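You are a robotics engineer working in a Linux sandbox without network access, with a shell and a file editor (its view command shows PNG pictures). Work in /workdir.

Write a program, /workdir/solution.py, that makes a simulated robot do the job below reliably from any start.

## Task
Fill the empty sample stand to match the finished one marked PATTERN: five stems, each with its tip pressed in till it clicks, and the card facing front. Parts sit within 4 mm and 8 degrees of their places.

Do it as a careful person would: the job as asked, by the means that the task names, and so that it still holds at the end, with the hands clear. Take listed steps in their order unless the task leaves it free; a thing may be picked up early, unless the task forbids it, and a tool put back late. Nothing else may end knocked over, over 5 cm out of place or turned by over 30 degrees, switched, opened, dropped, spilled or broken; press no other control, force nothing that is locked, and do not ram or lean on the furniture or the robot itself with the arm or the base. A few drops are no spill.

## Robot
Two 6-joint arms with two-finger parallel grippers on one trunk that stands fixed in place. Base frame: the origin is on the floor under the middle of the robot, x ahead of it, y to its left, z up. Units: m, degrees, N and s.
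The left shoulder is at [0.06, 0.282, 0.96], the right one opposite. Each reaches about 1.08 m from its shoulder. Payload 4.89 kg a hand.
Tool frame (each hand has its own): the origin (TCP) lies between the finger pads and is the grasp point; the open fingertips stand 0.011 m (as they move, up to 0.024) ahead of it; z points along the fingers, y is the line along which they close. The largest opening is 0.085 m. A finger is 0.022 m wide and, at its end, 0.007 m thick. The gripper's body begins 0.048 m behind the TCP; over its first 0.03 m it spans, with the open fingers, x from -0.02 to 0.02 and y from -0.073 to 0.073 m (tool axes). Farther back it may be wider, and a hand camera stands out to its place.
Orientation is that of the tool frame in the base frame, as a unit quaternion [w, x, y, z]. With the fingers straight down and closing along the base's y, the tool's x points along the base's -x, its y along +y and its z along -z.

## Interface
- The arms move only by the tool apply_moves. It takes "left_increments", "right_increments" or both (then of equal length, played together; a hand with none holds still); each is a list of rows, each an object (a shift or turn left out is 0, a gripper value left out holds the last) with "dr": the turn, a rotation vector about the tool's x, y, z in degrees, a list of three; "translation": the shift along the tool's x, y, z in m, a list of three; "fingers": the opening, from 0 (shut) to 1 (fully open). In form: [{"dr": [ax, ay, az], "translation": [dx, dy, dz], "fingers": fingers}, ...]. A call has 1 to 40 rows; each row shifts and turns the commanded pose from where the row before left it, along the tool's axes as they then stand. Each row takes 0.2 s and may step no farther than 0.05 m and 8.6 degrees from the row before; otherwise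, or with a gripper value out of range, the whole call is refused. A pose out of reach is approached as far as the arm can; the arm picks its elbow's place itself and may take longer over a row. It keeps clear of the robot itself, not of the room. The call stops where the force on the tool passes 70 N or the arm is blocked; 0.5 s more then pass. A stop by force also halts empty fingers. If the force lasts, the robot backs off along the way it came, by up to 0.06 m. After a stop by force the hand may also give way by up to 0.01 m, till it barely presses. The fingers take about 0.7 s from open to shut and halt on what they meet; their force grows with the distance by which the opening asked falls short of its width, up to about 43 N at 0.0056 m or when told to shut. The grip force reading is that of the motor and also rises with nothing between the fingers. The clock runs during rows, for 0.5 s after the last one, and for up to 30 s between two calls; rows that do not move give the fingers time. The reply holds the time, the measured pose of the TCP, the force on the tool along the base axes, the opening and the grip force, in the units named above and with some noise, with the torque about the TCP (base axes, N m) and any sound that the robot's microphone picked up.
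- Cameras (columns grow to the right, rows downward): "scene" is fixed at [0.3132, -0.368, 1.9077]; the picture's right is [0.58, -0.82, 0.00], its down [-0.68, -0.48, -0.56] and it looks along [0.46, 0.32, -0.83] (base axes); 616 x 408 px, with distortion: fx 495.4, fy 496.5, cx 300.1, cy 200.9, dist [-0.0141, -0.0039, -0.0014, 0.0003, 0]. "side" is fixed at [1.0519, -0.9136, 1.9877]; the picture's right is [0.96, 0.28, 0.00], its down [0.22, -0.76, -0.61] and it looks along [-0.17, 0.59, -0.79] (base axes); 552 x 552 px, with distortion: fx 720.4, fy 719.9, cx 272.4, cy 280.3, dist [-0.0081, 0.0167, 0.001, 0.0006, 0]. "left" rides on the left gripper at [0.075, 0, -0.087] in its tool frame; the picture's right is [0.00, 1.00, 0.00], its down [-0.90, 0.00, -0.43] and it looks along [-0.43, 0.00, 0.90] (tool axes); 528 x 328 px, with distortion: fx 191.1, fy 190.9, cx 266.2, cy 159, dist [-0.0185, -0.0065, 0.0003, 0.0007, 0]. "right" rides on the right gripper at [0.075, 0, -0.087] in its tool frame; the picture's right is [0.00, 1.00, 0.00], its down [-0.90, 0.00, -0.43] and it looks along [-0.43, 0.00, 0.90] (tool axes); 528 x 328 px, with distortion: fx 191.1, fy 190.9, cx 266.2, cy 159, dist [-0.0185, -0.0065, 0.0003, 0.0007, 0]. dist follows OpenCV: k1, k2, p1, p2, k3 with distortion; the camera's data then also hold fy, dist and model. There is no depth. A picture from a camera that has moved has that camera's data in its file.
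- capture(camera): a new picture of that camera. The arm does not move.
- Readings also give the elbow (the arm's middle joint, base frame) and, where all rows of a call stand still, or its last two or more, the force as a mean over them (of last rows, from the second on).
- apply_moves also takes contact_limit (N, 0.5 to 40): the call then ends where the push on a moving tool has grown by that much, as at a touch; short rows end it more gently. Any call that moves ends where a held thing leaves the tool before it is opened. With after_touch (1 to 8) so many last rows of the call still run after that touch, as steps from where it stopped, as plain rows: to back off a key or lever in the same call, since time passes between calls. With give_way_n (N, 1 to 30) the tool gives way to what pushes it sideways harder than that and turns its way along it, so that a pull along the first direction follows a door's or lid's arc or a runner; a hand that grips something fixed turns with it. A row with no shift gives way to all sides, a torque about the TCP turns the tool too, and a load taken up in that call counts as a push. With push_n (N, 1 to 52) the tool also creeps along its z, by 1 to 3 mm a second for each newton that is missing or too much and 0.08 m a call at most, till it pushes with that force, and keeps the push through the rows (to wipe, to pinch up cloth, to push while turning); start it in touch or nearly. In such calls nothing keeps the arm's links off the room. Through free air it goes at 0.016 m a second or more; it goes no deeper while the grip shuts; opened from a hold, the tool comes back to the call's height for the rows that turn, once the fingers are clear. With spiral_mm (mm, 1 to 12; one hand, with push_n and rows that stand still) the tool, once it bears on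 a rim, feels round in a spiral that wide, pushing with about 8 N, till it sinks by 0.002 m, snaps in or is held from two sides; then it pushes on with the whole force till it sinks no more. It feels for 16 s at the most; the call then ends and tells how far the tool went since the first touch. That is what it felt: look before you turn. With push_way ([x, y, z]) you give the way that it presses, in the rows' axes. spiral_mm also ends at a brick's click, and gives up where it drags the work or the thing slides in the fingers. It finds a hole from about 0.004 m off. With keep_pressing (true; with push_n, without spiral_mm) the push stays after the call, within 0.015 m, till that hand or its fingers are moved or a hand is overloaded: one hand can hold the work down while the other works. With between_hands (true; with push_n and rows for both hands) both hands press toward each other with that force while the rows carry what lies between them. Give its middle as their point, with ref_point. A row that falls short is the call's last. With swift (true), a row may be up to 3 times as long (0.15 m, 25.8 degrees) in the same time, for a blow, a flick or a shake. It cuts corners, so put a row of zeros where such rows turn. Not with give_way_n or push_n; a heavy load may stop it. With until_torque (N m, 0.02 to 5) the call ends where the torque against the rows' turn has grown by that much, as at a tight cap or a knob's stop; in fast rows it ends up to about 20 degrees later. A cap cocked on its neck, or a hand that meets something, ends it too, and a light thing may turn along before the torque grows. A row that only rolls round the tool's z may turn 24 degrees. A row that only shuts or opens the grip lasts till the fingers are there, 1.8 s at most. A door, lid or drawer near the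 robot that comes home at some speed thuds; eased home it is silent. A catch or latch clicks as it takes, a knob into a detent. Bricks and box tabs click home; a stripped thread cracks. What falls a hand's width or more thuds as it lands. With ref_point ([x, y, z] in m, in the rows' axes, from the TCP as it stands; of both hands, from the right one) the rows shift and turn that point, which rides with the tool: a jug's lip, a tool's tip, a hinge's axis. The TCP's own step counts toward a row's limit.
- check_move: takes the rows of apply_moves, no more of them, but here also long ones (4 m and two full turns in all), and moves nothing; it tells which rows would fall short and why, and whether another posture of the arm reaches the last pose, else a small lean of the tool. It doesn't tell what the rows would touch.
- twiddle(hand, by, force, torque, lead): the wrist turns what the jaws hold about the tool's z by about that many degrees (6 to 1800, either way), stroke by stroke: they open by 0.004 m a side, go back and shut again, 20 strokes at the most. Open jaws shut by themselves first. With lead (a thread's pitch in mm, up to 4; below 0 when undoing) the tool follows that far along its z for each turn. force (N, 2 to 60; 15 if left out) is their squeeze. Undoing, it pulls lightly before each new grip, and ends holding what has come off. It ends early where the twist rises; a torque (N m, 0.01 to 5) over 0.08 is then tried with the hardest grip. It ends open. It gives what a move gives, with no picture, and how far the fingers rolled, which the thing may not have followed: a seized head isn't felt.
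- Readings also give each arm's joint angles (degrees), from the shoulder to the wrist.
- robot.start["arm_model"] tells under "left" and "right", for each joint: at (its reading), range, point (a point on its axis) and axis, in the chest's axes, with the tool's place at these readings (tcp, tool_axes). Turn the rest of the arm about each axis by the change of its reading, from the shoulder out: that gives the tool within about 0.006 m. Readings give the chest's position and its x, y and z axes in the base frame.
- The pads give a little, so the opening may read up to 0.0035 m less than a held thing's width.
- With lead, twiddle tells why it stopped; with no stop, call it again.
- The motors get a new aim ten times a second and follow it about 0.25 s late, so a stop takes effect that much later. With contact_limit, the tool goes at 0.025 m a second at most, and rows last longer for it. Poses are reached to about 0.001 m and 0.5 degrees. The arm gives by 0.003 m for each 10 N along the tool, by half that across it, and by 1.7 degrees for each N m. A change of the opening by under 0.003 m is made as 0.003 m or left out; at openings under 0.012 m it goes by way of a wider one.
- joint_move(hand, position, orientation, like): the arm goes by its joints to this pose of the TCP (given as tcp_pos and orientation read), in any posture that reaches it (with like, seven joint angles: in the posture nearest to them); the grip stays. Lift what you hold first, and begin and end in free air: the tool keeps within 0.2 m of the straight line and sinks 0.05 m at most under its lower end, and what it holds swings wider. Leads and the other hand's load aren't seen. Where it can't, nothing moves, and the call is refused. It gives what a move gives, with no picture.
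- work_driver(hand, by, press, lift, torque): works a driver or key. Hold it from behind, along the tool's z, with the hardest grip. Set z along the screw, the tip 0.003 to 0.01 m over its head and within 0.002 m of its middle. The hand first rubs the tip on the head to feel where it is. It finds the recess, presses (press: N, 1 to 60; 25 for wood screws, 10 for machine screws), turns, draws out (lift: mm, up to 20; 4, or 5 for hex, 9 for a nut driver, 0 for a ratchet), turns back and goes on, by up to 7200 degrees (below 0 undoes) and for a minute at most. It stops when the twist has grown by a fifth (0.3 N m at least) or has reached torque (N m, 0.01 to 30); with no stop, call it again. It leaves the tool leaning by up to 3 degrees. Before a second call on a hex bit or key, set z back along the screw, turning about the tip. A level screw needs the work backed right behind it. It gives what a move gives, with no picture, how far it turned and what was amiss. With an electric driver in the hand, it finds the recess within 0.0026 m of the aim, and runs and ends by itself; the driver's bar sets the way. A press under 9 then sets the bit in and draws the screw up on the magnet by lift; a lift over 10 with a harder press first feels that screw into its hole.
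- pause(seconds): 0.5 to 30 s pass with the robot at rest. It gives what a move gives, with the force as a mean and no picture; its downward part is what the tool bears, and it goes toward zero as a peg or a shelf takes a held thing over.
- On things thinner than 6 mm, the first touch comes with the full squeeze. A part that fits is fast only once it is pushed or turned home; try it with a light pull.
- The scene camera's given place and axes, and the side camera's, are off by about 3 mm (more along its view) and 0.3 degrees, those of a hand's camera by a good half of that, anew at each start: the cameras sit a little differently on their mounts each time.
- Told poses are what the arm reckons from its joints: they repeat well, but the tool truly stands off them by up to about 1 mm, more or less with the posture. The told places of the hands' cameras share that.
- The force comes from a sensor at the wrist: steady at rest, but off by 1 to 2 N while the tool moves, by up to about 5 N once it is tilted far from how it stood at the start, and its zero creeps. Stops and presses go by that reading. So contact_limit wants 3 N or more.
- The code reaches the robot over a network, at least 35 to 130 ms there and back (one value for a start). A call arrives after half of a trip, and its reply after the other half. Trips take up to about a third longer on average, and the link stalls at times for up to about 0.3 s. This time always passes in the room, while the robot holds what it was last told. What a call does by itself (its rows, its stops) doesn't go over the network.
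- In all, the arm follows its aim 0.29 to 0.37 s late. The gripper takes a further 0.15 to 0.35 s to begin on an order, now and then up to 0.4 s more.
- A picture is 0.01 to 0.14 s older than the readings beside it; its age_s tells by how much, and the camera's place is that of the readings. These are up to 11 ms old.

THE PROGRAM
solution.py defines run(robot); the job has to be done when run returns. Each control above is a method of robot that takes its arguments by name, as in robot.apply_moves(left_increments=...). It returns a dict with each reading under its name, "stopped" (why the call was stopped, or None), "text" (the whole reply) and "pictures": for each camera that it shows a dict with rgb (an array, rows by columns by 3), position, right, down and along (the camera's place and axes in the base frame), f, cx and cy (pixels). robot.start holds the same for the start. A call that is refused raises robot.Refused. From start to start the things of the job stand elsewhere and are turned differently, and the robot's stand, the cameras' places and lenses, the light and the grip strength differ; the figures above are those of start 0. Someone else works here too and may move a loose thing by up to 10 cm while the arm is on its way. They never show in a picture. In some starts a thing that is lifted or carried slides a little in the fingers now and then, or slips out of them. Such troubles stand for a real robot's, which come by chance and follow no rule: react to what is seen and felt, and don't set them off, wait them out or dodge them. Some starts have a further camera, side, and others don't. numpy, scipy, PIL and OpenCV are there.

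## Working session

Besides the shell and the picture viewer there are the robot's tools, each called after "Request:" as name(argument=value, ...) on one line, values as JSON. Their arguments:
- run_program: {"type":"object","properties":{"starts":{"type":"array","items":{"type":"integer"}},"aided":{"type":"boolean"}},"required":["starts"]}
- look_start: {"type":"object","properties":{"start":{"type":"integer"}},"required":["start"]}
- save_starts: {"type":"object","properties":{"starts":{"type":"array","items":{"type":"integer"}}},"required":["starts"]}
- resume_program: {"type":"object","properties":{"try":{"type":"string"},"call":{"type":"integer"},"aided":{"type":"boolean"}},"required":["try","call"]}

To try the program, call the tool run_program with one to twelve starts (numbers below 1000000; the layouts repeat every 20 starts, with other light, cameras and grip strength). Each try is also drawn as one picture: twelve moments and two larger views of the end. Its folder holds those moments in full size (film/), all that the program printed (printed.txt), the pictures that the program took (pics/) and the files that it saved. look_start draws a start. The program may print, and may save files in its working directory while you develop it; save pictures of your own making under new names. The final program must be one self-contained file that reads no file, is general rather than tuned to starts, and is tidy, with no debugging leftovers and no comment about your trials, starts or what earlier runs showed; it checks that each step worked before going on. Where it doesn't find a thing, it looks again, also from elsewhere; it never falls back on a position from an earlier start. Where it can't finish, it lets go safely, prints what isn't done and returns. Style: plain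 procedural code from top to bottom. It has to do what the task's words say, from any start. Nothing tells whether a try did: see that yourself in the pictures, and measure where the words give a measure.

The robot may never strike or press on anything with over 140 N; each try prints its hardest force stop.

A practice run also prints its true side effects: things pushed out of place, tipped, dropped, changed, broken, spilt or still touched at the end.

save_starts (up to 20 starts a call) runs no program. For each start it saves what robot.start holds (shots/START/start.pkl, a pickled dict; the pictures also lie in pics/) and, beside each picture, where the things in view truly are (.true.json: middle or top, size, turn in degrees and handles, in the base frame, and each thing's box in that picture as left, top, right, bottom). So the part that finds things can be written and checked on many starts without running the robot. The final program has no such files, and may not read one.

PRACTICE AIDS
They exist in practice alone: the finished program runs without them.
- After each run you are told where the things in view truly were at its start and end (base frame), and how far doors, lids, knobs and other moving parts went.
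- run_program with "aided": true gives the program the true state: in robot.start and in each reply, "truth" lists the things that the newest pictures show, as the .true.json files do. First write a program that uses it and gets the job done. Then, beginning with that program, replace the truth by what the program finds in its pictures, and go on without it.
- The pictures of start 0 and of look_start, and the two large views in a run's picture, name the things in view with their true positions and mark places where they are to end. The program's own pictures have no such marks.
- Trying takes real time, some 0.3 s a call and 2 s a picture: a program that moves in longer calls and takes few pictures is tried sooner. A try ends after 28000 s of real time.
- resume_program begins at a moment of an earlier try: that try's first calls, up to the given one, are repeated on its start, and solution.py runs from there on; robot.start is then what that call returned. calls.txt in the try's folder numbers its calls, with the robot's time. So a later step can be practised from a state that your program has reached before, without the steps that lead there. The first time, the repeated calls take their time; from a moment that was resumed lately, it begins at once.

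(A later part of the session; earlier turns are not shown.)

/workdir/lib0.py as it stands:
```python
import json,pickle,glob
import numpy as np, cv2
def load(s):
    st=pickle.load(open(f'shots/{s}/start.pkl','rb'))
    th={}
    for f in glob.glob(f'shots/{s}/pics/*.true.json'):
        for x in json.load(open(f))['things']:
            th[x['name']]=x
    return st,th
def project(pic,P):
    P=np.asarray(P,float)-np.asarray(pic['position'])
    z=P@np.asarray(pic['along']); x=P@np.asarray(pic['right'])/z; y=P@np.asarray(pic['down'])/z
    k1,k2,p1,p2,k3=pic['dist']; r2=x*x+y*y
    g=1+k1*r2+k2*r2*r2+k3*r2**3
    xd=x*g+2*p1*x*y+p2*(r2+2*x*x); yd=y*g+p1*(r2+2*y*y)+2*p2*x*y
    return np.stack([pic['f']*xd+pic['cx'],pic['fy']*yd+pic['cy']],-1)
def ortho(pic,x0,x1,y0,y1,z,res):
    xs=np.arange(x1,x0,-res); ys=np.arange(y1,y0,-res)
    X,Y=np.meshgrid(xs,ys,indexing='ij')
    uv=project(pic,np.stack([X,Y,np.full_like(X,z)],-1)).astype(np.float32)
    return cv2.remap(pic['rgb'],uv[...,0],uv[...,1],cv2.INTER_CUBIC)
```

View /workdir/v/o0.png

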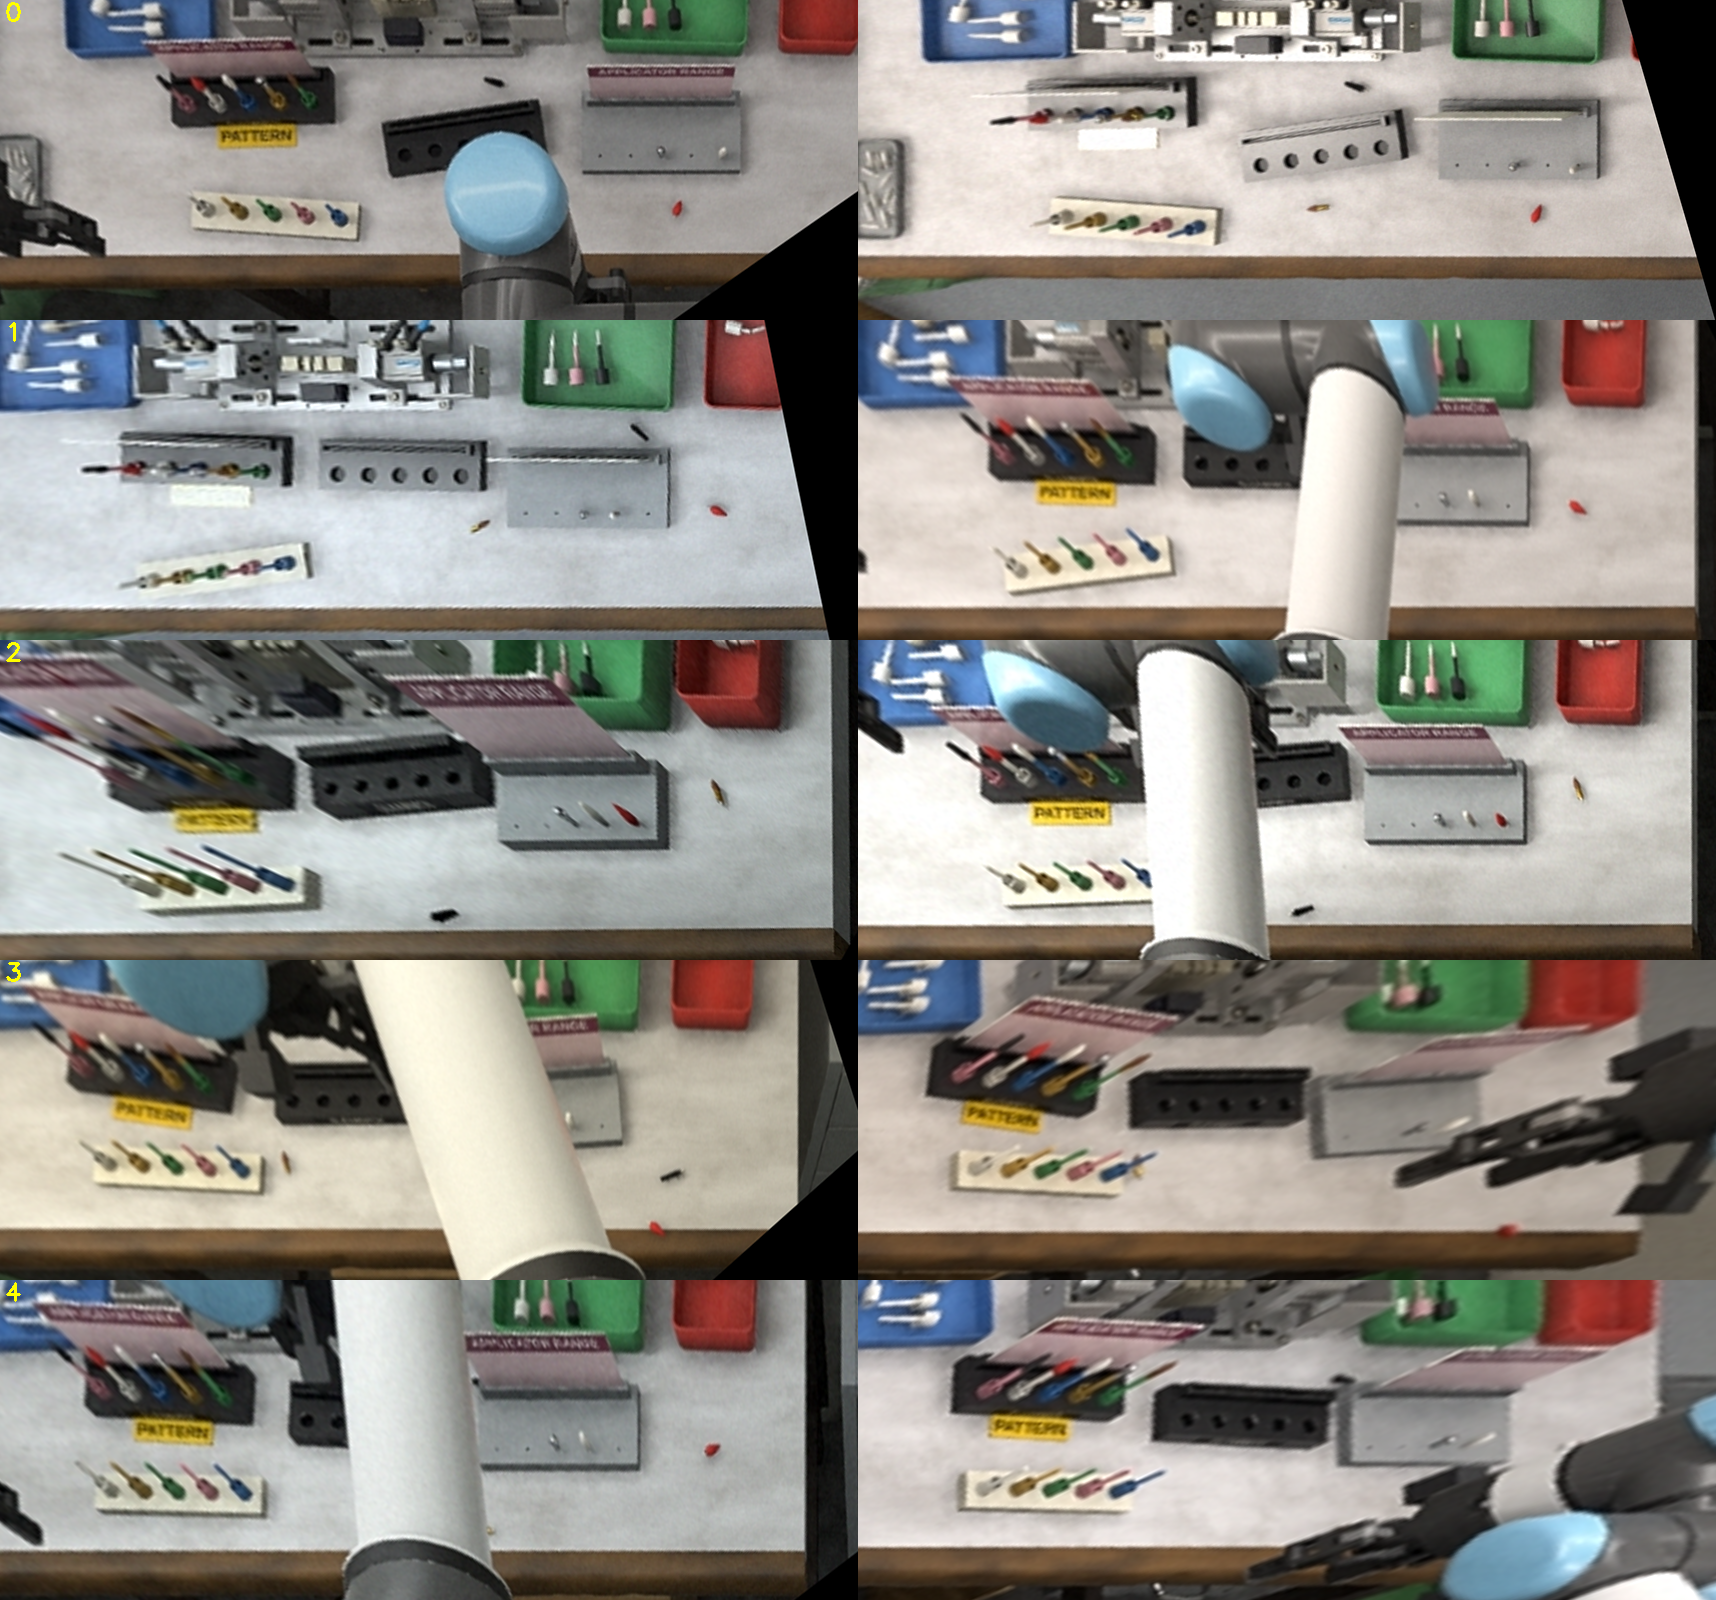

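View /workdir/v/o1.png

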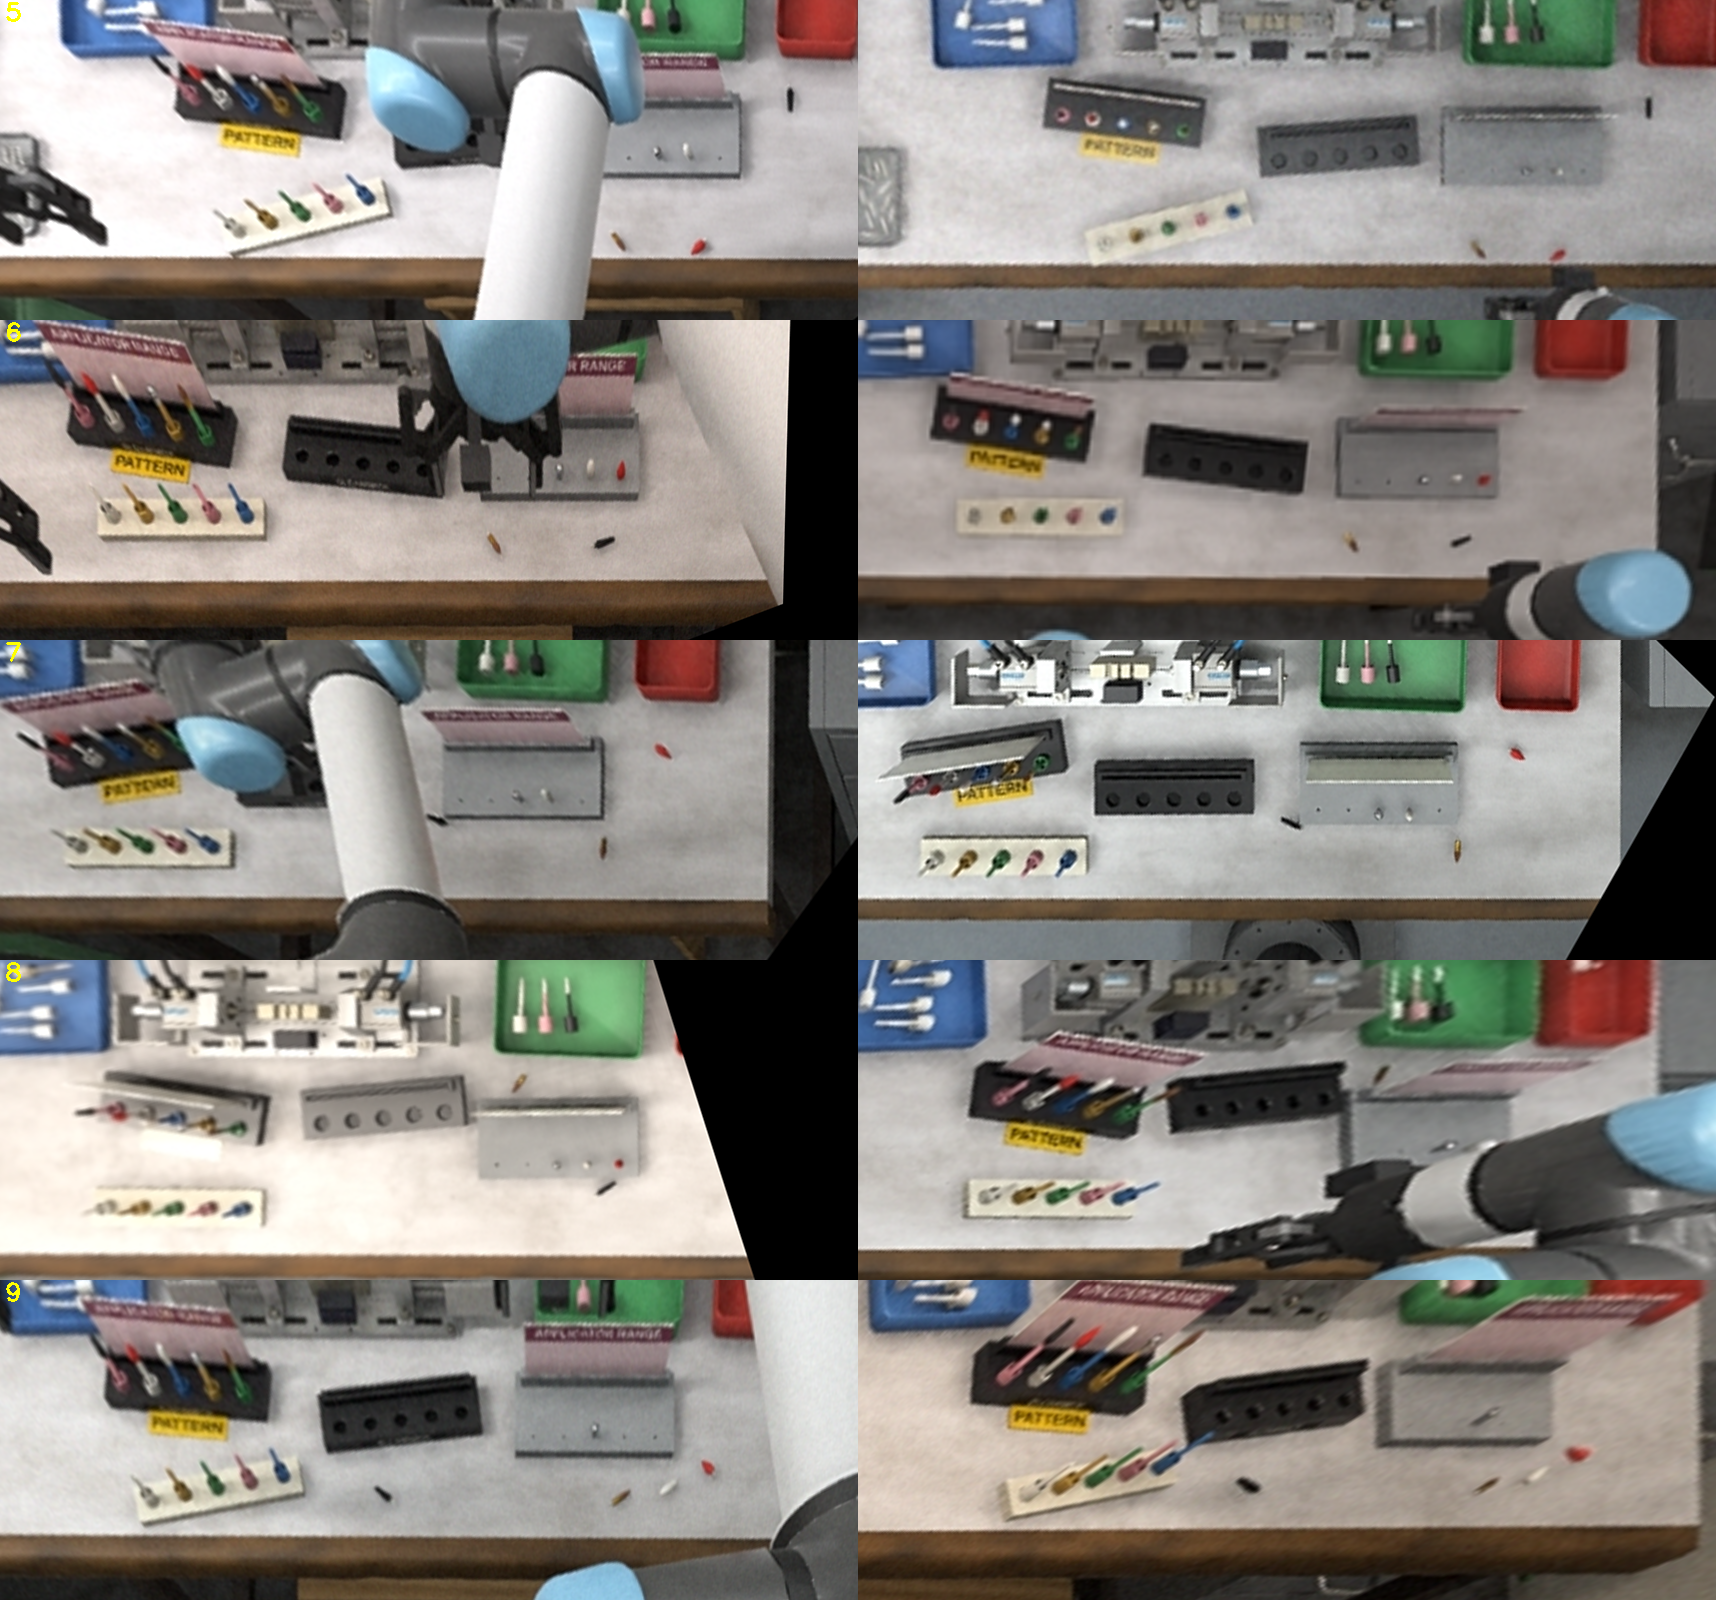

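```bash
cd /workdir; python3 -c "
from lib0 import *
ims=[]
for s in range(10,20):
    st,th=load(s)
    x=th['empty sample stand']['centre'][0]
    row=[ortho(st['pictures'][c],x-0.22,x+0.15,-0.65,0.55,0.75,0.002) for c in ['scene','side']]
    r=np.hstack(row); cv2.putText(r,str(s),(5,20),0,0.8,(255,255,0),2)
    ims.append(r[:185])
cv2.imwrite(f'v/o2.png',np.vstack(ims)[...,::-1])
"
```

```text
(no output)
```

View /workdir/v/o2.png

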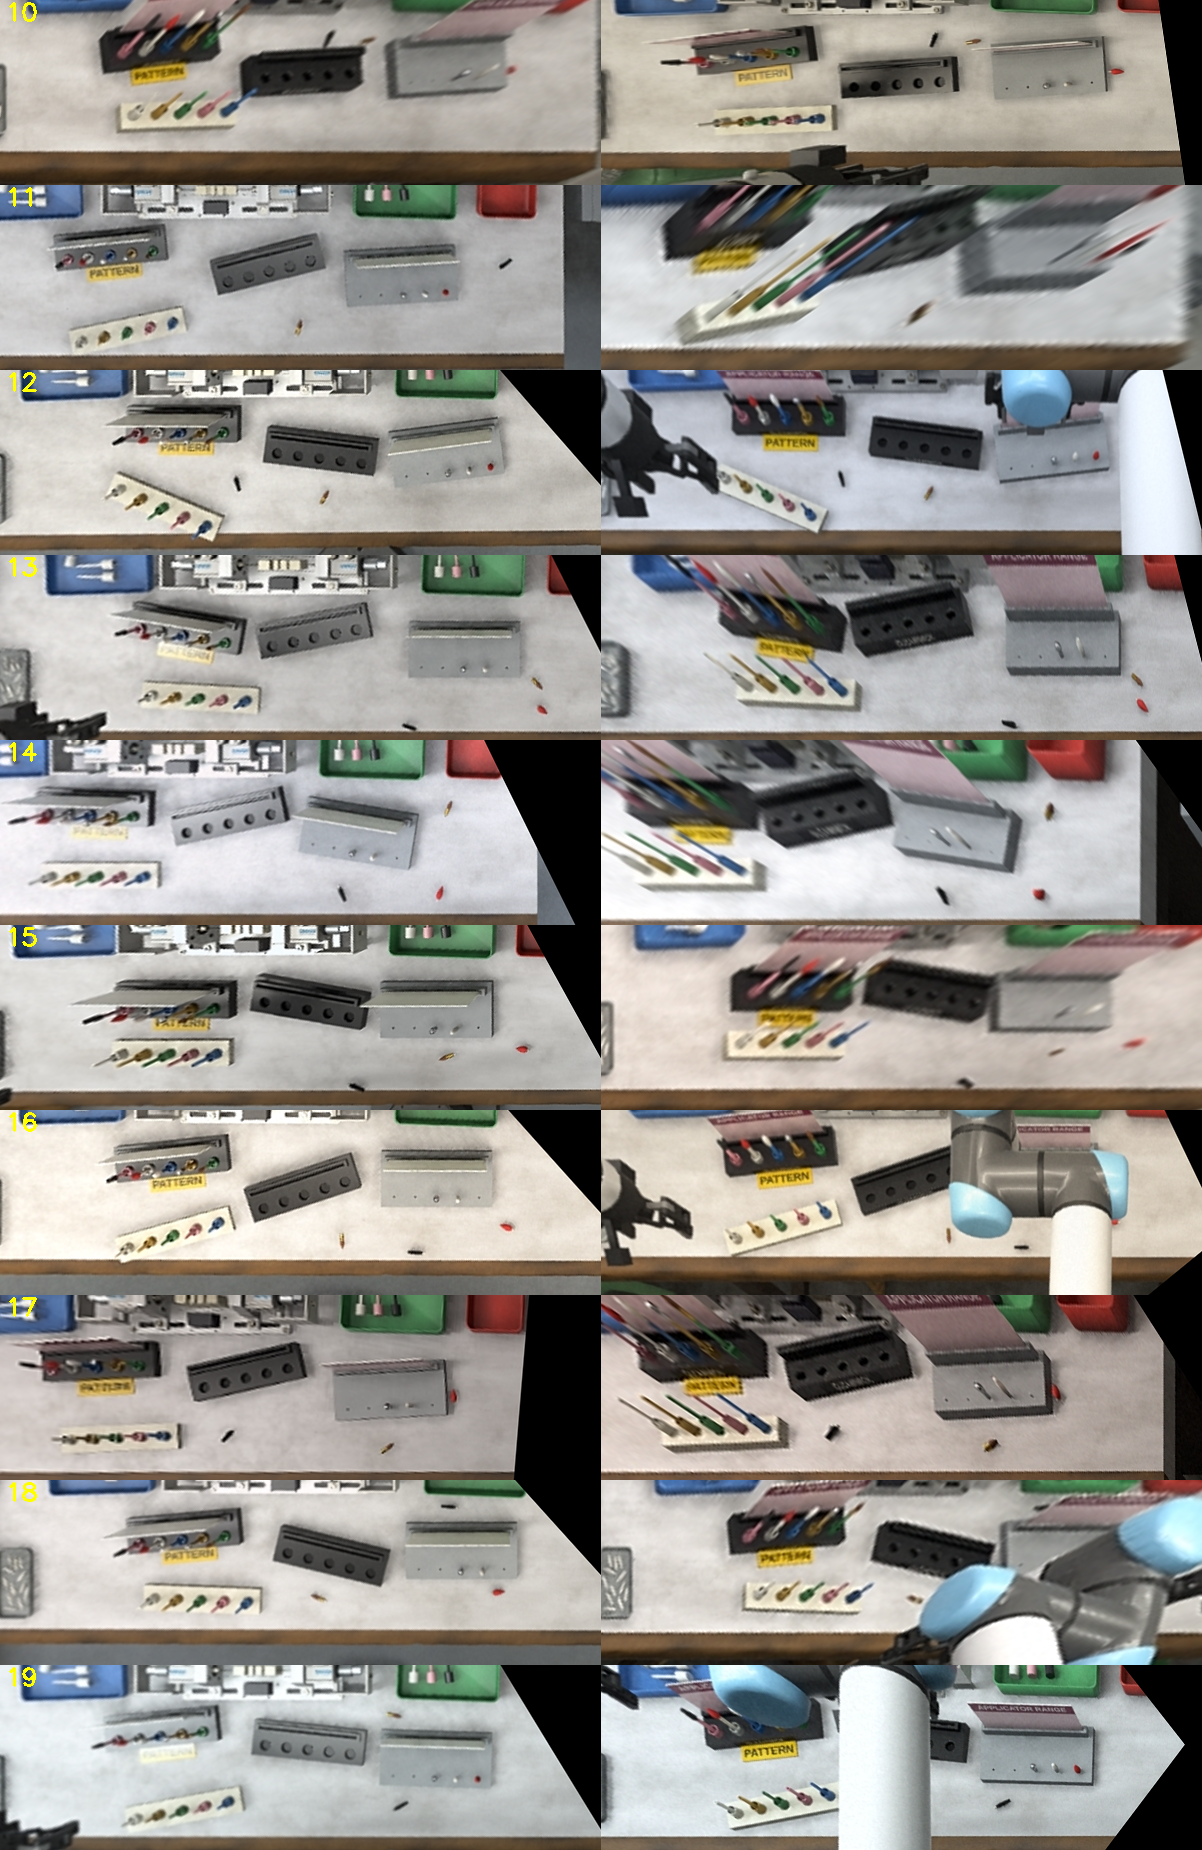

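```bash
cd /workdir; cat > base0.py <<'E'
import numpy as np, cv2, time, pickle
from scipy.spatial.transform import Rotation as Rot
def quat2R(q): return Rot.from_quat([q[1],q[2],q[3],q[0]]).as_matrix()
def rz(a): return Rot.from_euler('z',a,degrees=True).as_matrix()
def ry(a): return Rot.from_euler('y',a,degrees=True).as_matrix()
def rx(a): return Rot.from_euler('x',a,degrees=True).as_matrix()
DOWN=np.diag([-1.,1,-1])
S={}
def pose(h):
    r=S['r']; return np.array(r[h+'_tcp_pos']),quat2R(r[h+'_orientation'])
def rows_to(p0,R0,p1,R1,step=0.04,ang=8,fingers=None):
    rv=Rot.from_matrix(R0.T@R1).as_rotvec(degrees=True)
    n=int(max(1,np.ceil(np.linalg.norm(p1-p0)/step),np.ceil(np.linalg.norm(rv)/ang)))
    rows=[];R=R0;dR=Rot.from_rotvec(rv/n,degrees=True).as_matrix()
    for i in range(n):
        row={'translation':(R.T@(p1-p0)/n).tolist(),'dr':(rv/n).tolist()}
        if fingers is not None: row['fingers']=float(fingers)
        rows.append(row);R=R@dR
    return rows
def play(h,rows,**k):
    for i in range(0,len(rows),40):
        t=time.time()
        r=S['robot'].apply_moves(**{h+'_increments':rows[i:i+40]},**k); S['r']=r
        if r['stopped']: print('  stopped:',r['stopped']); break
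    return r
def go(h,p,R,step=0.04,ang=8,fingers=None,**k):
    p0,R0=pose(h)
    r=play(h,rows_to(p0,R0,np.array(p,float),R,step,ang,fingers),**k)
    p1,R1=pose(h)
    print('go',h,np.round(p,4),'err mm',np.round((p1-p)*1000,1),'deg',np.round(Rot.from_matrix(R1@R.T).as_rotvec(degrees=True),2),'F',r[h+'_ft_force'],'open',r[h+'_opening'],'t',r['time_s'],list(r['pictures']))
    return r
def grip(h,w,n=1):
    r=play(h,[{'fingers':float(np.clip(w/0.085,0,1))}]*n)
    print('grip',h,w,r[h+'_opening'],r[h+'_gripper_force'])
    return r
def snap(c,name=None):
    r=S['robot'].capture(camera=c)
    if name:
        pickle.dump(r,open(name+'.pkl','wb'))
    return r['pictures'][c]
def truth(r):
    t=r.get('truth'); 
    if isinstance(t,dict): t=t.get('things',t)
    return {x['name']:x for x in t}
E
cat base0.py > solution.py; cat >> solution.py <<'E'
def run(robot):
    S['robot']=robot;S['r']=robot.start
    print(robot.start.keys()); print([a for a in dir(robot) if not a.startswith('_')])
    t=time.time()
    r=go('left',[0.75,0.156,0.90],DOWN); print(r['text']); print(r.keys(),time.time()-t)
    t=time.time()
    r=robot.capture(camera='left'); print(r['text']); print(r.keys(),time.time()-t)
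    go('left',[0.75,0.156,0.85],DOWN); snap('left','stems1')
    go('left',[0.74,0.156,0.85],ry(-35)@DOWN); snap('left','stems2')
    go('left',[0.84,0.156,0.90],ry(-25)@DOWN); snap('left','pat1')
    go('left',[0.62,0.30,1.0],DOWN)
    go('right',[0.84,-0.108,0.86],DOWN); snap('right','stand1')
    go('right',[0.84,-0.108,0.81],rz(8)@DOWN); snap('right','stand2')
    go('right',[0.775,-0.099,0.79],DOWN); snap('right','lip1')
    go('right',[0.775,-0.099,0.79],DOWN,fingers=0); snap('right','shut')
    go('right',[0.775,-0.099,0.9],DOWN,fingers=1)
    go('right',[0.78,-0.40,0.9],DOWN); snap('right','tb0')
    go('right',[0.765,-0.403,0.79],DOWN); snap('right','sil1')
    go('right',[0.82,-0.40,0.81],ry(-35)@DOWN); snap('right','tb1')
    go('right',[0.78,-0.40,0.95],DOWN)
    go('right',[0.93,-0.15,0.95],DOWN)
    go('right',[0.94,-0.15,0.80],DOWN); snap('right','masc1')
    go('right',[0.93,-0.15,0.95],DOWN)
    print(robot.check_move(right_increments=[{'translation':[-0.3,0,0]}]))
E
```

```text
(no output)
```

Request:
run_program(starts=[0], aided=true)

```text
start 0: the program ran to its end; ended at 32 s after 30 calls; force stops 0; side effects: none; picture: runs/002_start0/film.png
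truly, at the start (base frame, m): empty sample stand middle [0.857, -0.108, 0.765], turned -82.0 degrees; header card middle [0.906, -0.38, 0.808], turned -90.0 degrees; pink sample stem middle [0.748, 0.11, 0.784], turned -94.0 degrees; white sample stem middle [0.758, 0.248, 0.784], turned -94.0 degrees; blue sample stem middle [0.744, 0.064, 0.784], turned -94.0 degrees; gold sample stem middle [0.755, 0.202, 0.784], turned -94.0 degrees; green sample stem middle [0.751, 0.156, 0.784], turned -94.0 degrees; mascara brush middle [0.938, -0.151, 0.754], turned 152.0 degrees; silicone tip middle [0.759, -0.403, 0.756], turned -20.0 degrees; large flocked tip middle [0.828, -0.464, 0.775], turned 117.0 degrees; steel ball tip middle [0.831, -0.38, 0.771], turned -90.0 degrees; lip brush middle [0.769, -0.099, 0.754], turned -172.0 degrees; stem board middle [0.751, 0.156, 0.756], turned -94.0 degrees; flocked tip middle [0.787, 0.503, 0.757], turned -111.0 degrees; flocked tip middle [0.764, 0.529, 0.757], turned -67.0 degrees; flocked tip middle [0.781, 0.523, 0.757], turned -70.0 degrees
truly, at the end (base frame, m): empty sample stand middle [0.857, -0.108, 0.765], turned -82.0 degrees; header card middle [0.906, -0.38, 0.808], turned -90.0 degrees; pink sample stem middle [0.748, 0.11, 0.784], turned -94.0 degrees; white sample stem middle [0.758, 0.248, 0.784], turned -94.0 degrees; blue sample stem middle [0.744, 0.064, 0.784], turned -94.0 degrees; gold sample stem middle [0.755, 0.202, 0.784], turned -94.0 degrees; green sample stem middle [0.751, 0.156, 0.784], turned -94.0 degrees; mascara brush middle [0.938, -0.151, 0.754], turned 152.0 degrees; silicone tip middle [0.759, -0.403, 0.756], turned -20.0 degrees; large flocked tip middle [0.828, -0.464, 0.775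], turned 117.0 degrees; steel ball tip middle [0.831, -0.38, 0.771], turned -90.0 degrees; lip brush middle [0.769, -0.099, 0.754], turned -172.0 degrees; staking pin middle [1.035, -0.095, 0.796], slid to -0.0 (shut 0.0, open 0.006); right press trigger middle [0.998, -0.027, 0.785], slid to -0.0 (shut 0.0, open 0.003); staking pin middle [1.035, 0.039, 0.796], slid to -0.0 (shut 0.0, open 0.006); finished wand middle [1.047, -0.331, 0.763], turned 88.0 degrees
truly, parts that move: staking pin slides from 0 (shut) to 6 (open) mm: -0 at the start, -0 to -0 on the way, -0 at the end; right press trigger slides from 0 (shut) to 3 (open) mm: -0 at the start, -0 to -0 on the way, -0 at the end
nd (1 is at the shoulder); short by 0.299 m and 0.0 degrees; no clear posture reaches the last pose from here)', 'truth': [{'name': 'empty sample stand', 'centre': [0.857, -0.108, 0.765], 'size': [0.22, 0.07, 0.031], 'yaw': -82.0, 'tilt': 0, 'foot_top_z': [0.75, 0.781]}, {'name': 'header card', 'centre': [0.906, -0.38, 0.808], 'size': [0.19, 0.002, 0.088], 'yaw': -90.0, 'tilt': 0, 'foot_top_z': [0.764, 0.852]}, {'name': 'pink sample stem', 'centre': [0.748, 0.11, 0.784], 'size': [0.018, 0.018, 0.054], 'yaw': -94.0, 'tilt': 0, 'foot_top_z': [0.757, 0.811]}, {'name': 'white sample stem', 'centre': [0.758, 0.248, 0.784], 'size': [0.018, 0.018, 0.054], 'yaw': -94.0, 'tilt': 0, 'foot_top_z': [0.757, 0.811]}, {'name': 'blue sample stem', 'centre': [0.744, 0.064, 0.784], 'size': [0.018, 0.018, 0.054], 'yaw': -94.0, 'tilt': 0, 'foot_top_z': [0.757, 0.811]}, {'name': 'gold sample stem', 'centre': [0.755, 0.202, 0.784], 'size': [0.018, 0.018, 0.054], 'yaw': -94.0, 'tilt': 0, 'foot_top_z': [0.757, 0.811]}, {'name': 'green sample stem', 'centre': [0.751, 0.156, 0.784], 'size': [0.018, 0.018, 0.054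], 'yaw': -94.0, 'tilt': 0, 'foot_top_z': [0.757, 0.811]}, {'name': 'mascara brush', 'centre': [0.938, -0.151, 0.754], 'size': [0.011, 0.011, 0.036], 'yaw': 152.0, 'tilt': 94, 'foot_top_z': [0.746, 0.763]}, {'name': 'silicone tip', 'centre': [0.759, -0.403, 0.756], 'size': [0.012, 0.012, 0.031], 'yaw': -20.0, 'tilt': 104, 'foot_top_z': [0.746, 0.765]}, {'name': 'large flocked tip', 'centre': [0.828, -0.464, 0.775], 'size': [0.01, 0.01, 0.032], 'yaw': 117.0, 'tilt': 4, 'foot_top_z': [0.758, 0.792]}, {'name': 'steel ball tip', 'centre': [0.831, -0.38, 0.771], 'size': [0.012, 0.012, 0.026], 'yaw': -90.0, 'tilt': 0, 'foot_top_z': [0.758, 0.784]}, {'name': 'lip brush', 'centre': [0.769, -0.099, 0.754], 'size': [0.009, 0.009, 0.036], 'yaw': -172.0, 'tilt': 87, 'foot_top_z': [0.747, 0.761]}, {'name': 'staking pin', 'centre': [1.035, -0.095, 0.796], 'moves': 'slides', 'axis': [0.0, 1.0, 0.0], 'now': -0.0, 'shut_open': [0.0, 0.006]}, {'name': 'right press trigger', 'centre': [0.998, -0.027, 0.785], 'moves': 'slides', 'axis': [0.0, 0.0, -1.0], 'now': -0.0, 'shut_open': [0.0, 0.003]}, {'name': 'staking pin', 'centre': [1.035, 0.039, 0.796], 'moves': 'slides', 'axis': [0.0, -1.0, 0.0], 'now': -0.0, 'shut_open': [0.0, 0.006]}, {'name': 'finished wand', 'centre': [1.047, -0.331, 0.763], 'size': [0.018, 0.018, 0.076], 'yaw': 88.0, 'tilt': 90, 'foot_top_z': [0.751, 0.774]}], 'pictures': {}}
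```

```bash
cd /workdir; ls runs/002_start0 runs/002_start0/pics; cut -c1-400 runs/002_start0/printed.txt | head -90; head -5 runs/002_start0/calls.txt | cut -c1-300
```

```text
runs/002_start0:
calls.txt
film
film.png
lip1.pkl
masc1.pkl
pat1.pkl
pics
printed.txt
shut.pkl
sil1.pkl
solution.py
stand1.pkl
stand2.pkl
stems1.pkl
stems2.pkl
tb0.pkl
tb1.pkl

runs/002_start0/pics:
000_left.json
000_left.png
000_right.json
000_right.png
000_scene.json
000_scene.png
000_side.json
000_side.png
002_left.json
002_left.png
004_left.json
004_left.png
006_left.json
006_left.png
009_left.json
009_left.png
013_right.json
013_right.png
015_right.json
015_right.png
017_right.json
017_right.png
019_right.json
019_right.png
023_right.json
023_right.png
025_right.json
025_right.png
028_right.json
028_right.png
033_right.json
033_right.png
dict_keys(['stopped', 'text', 'time_s', 'left_tcp_pos', 'left_orientation', 'left_ft_force', 'left_wrist_torque', 'left_opening', 'left_gripper_force', 'left_joint angles', 'left_elbow', 'right_tcp_pos', 'right_orientation', 'right_ft_force', 'right_wrist_torque', 'right_opening', 'right_gripper_force', 'right_joint angles', 'right_elbow', 'chest position', 'chest axes', 'truth', 'pictures', 'arm_
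['Refused', 'start']
go left [0.75  0.156 0.9  ] err mm [-0.5 -0.1  0.2] deg [0.11 0.11 0.  ] F [-0.2, -0.2, 0.2] open 0.0852 t 1.9 []
time_s: 1.9
left_tcp_pos: [0.7495, 0.1559, 0.9002]
left_orientation: [-0.001, 0.0, 1.0, 0.001]
left_ft_force: [-0.2, -0.2, 0.2]
left_wrist_torque: [0.02, -0.03, 0.01]
left_opening: 0.0852
left_gripper_force: 0.0
left_joint angles: [10.5, 38.5, 0.0, 74.1, 112.5, 90.0, 10.5]
left_elbow: [0.319, 0.365, 1.293]
right_tcp_pos: [0.5259, -0.2754, 1.1007]
right_orientation: [-0.001, 0.0, 1.0, -0.001]
right_ft_force: [-0.2, -0.5, -0.2]
right_wrist_torque: [0.07, -0.04, 0.0]
right_opening: 0.0852
right_gripper_force: 0.0
right_joint angles: [1.3, -2.7, 0.0, 98.8, 96.1, 90.1, 1.3]
right_elbow: [0.0399, -0.413, 1.3849]
left joints allow a turn about the tool's z of: [180.0, -160.0]
chest position: [-0.0001, -0.0001, 0.96]
chest axes: [[1.0, -0.0001, 0.0001], [0.0001, 1.0, 0.0], [-0.0001, 0.0, 1.0]]
dict_keys(['stopped', 'text', 'time_s', 'left_tcp_pos', 'left_orientation', 'left_ft_force', 'left_wrist_torque', 'left_opening', 'left_gripper_force', 'left_joint angles', 'left_elbow', 'right_tcp_pos', 'right_orientation', 'right_ft_force', 'right_wrist_torque', 'right_opening', 'right_gripper_force', 'right_joint angles', 'right_elbow', "left joints allow a turn about the tool's z of", 'chest p
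taken
dict_keys(['stopped', 'text', 'taken', 'truth', 'pictures']) 0.4701857566833496
go left [0.75  0.156 0.85 ] err mm [ 0.5 -0.1 -0.3] deg [0. 0. 0.] F [-0.2, -0.4, 0.5] open 0.0852 t 3.1 []
go left [0.74  0.156 0.85 ] err mm [-0.5  0.3  0.8] deg [-0.33 -0.02 -0.1 ] F [0.4, 1.3, 0.5] open 0.0852 t 4.9 []
go left [0.84  0.156 0.9  ] err mm [0.3 0.3 0.5] deg [0.2  0.18 0.16] F [-0.3, 0.6, 0.0] open 0.0852 t 6.3 []
go left [0.62 0.3  1.  ] err mm [-1.   0.3 -1.8] deg [-0.34 -0.34 -0.11] F [-0.2, -0.2, 0.2] open 0.0852 t 8.8 []
go right [ 0.84  -0.108  0.86 ] err mm [ 0.6 -0.4  0.9] deg [-0.11  0.11  0.  ] F [-0.8, 0.5, -0.1] open 0.0852 t 12.6 []
go right [ 0.84  -0.108  0.81 ] err mm [0.5 0.2 0. ] deg [ 0.24 -0.21  0.02] F [0.0, 0.4, -0.6] open 0.0852 t 13.9 []
go right [ 0.775 -0.099  0.79 ] err mm [-0.3  0.2 -1.3] deg [0.   0.11 0.23] F [-0.2, 0.1, -0.1] open 0.0852 t 15.9 []
go right [ 0.775 -0.099  0.79 ] err mm [ 0.  -0.6 -0.1] deg [-0.34 -0.23 -0.34] F [-0.2, -0.4, 0.0] open 0.0 t 17.5 []
go right [ 0.775 -0.099  0.9  ] err mm [0.3 0.1 0.1] deg [0.23 0.34 0.23] F [-0.3, -0.1, -0.2] open 0.0852 t 18.9 []
go right [ 0.78 -0.4   0.9 ] err mm [-0.9 -0.1  0.4] deg [ 0.   -0.46 -0.23] F [0.0, 0.1, 0.0] open 0.0852 t 21.3 []
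go right [ 0.765 -0.403  0.79 ] err mm [-0.8  0.4  0. ] deg [-0.11  0.23  0.23] F [0.1, -0.4, 0.0] open 0.0852 t 22.9 []
go right [ 0.82 -0.4   0.81] err mm [ 0.1 -0.7  0. ] deg [ 0.14  0.2  -0.07] F [0.0, 0.8, -0.4] open 0.0852 t 24.7 []
go right [ 0.78 -0.4   0.95] err mm [-0.4 -0.1  0.1] deg [-0.11 -0.11  0.  ] F [-0.4, 0.1, -0.3] open 0.0852 t 26.6 []
go right [ 0.93 -0.15  0.95] err mm [-11.6 -17.5  -0.2] deg [-0.11 -0.34  0.  ] F [-0.6, -0.5, -0.5] open 0.0852 t 29.0 []
go right [ 0.94 -0.15  0.8 ] err mm [ 0.4  0.  -0.7] deg [0.34 0.23 0.  ] F [-0.2, -0.2, 0.2] open 0.0852 t 30.8 []
go right [ 0.93 -0.15  0.95] err mm [  2.6  -0.7 -75. ] deg [ 0.   -0.46  0.  ] F [-0.8, -0.5, -1.0] open 0.0852 t 32.2 []
{'stopped': None, 'text': 'right hand would fall short: row 1 (row 1: joint 3 at its end (1 is at the shoulder); short by 0.299 m and 0.0 degrees; no clear posture reaches the last pose from here)', 'right hand would fall short': 'row 1 (row 1: joint 3 at its end (1 is at the shoulder); short by 0.299 m and 0.0 degrees; no clear posture reaches the last pose from here)', 'truth': [{'name': 'empty 
1 1.9 s apply_moves
2 2.0 s capture
3 3.1 s apply_moves
4 3.1 s capture
5 4.9 s apply_moves
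```

```bash
cd /workdir; cat >> lib0.py <<'E'
def sheet(ims,cols,out,scale=1,labels=None):
    ims=[cv2.resize(np.ascontiguousarray(i),None,fx=scale,fy=scale,interpolation=cv2.INTER_CUBIC) if scale!=1 else np.ascontiguousarray(i).copy() for i in ims]
    h=max(i.shape[0] for i in ims); w=max(i.shape[1] for i in ims)
    rows=(len(ims)+cols-1)//cols
    S=np.zeros((rows*h,cols*w,3),np.uint8)
    for k,i in enumerate(ims):
        if i.ndim==2: i=np.dstack([i]*3)
        if labels: cv2.putText(i,str(labels[k]),(3,14),0,0.5,(255,255,0),1)
        S[k//cols*h:k//cols*h+i.shape[0],k%cols*w:k%cols*w+i.shape[1]]=i
    cv2.imwrite(out,S[...,::-1])
def pk(f):
    return list(pickle.load(open(f,'rb'))['pictures'].values())[0]
E
python3 -c "
from lib0 import *
n='stems1 stems2 pat1 stand1 stand2 lip1 shut tb0 sil1 tb1 masc1'.split()
sheet([pk(f'runs/002_start0/{x}.pkl')['rgb'][::-1,::-1] for x in n],3,'v/a.png',1,n)
"
```

```text
(no output)
```

View /workdir/v/a.png

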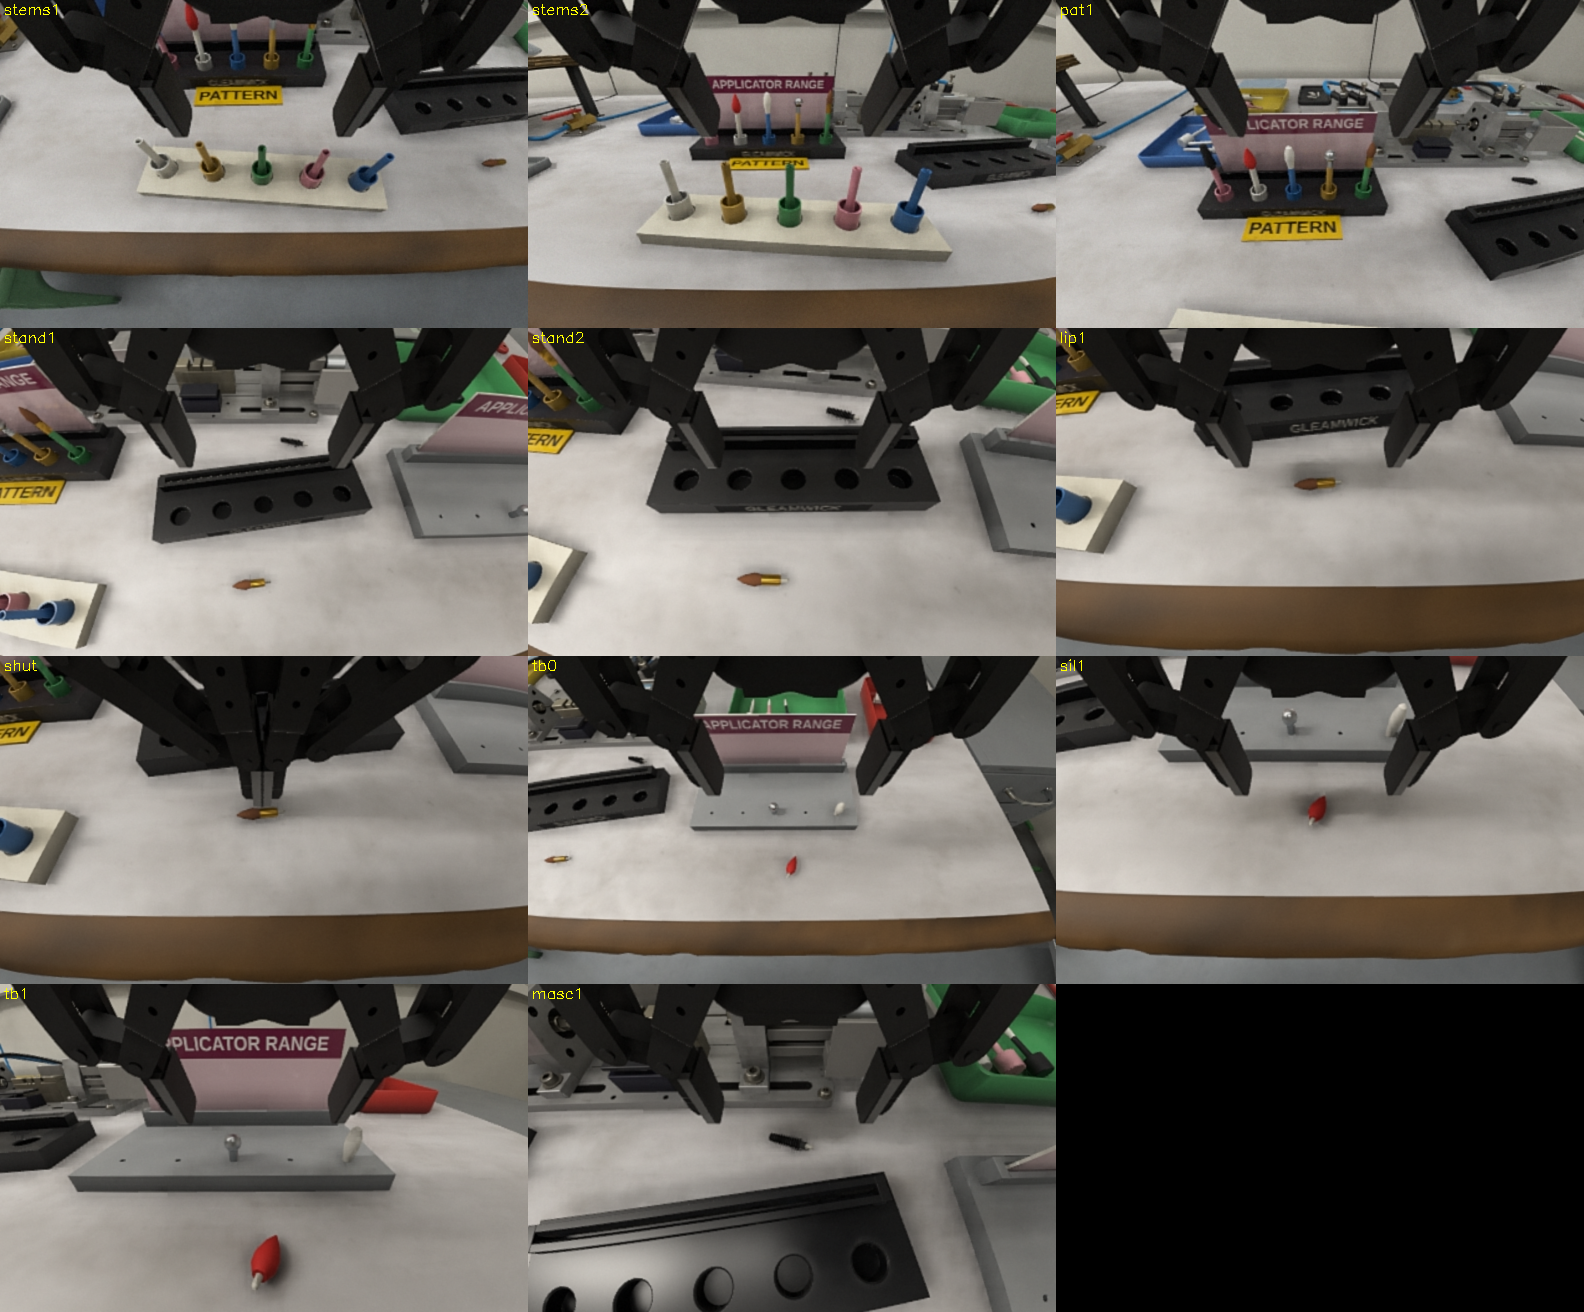

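```bash
cd /workdir; python3 -c "
from lib0 import *
g=lambda x: pk(f'runs/002_start0/{x}.pkl')['rgb'][::-1,::-1]
ims=[g('stems1')[130:210,230:340],g('stems2')[150:230,230:340],g('pat1')[130:210,130:240],g('pat1')[130:210,220:330],g('stand2')[215:295,180:290],g('tb1')[235:315,210:320],g('tb1')[120:200,180:290],g('tb1')[120:200,300:410],g('masc1')[115:195,205:315]]
sheet(ims,3,'v/a.png',5)
"
```

```text
(no output)
```

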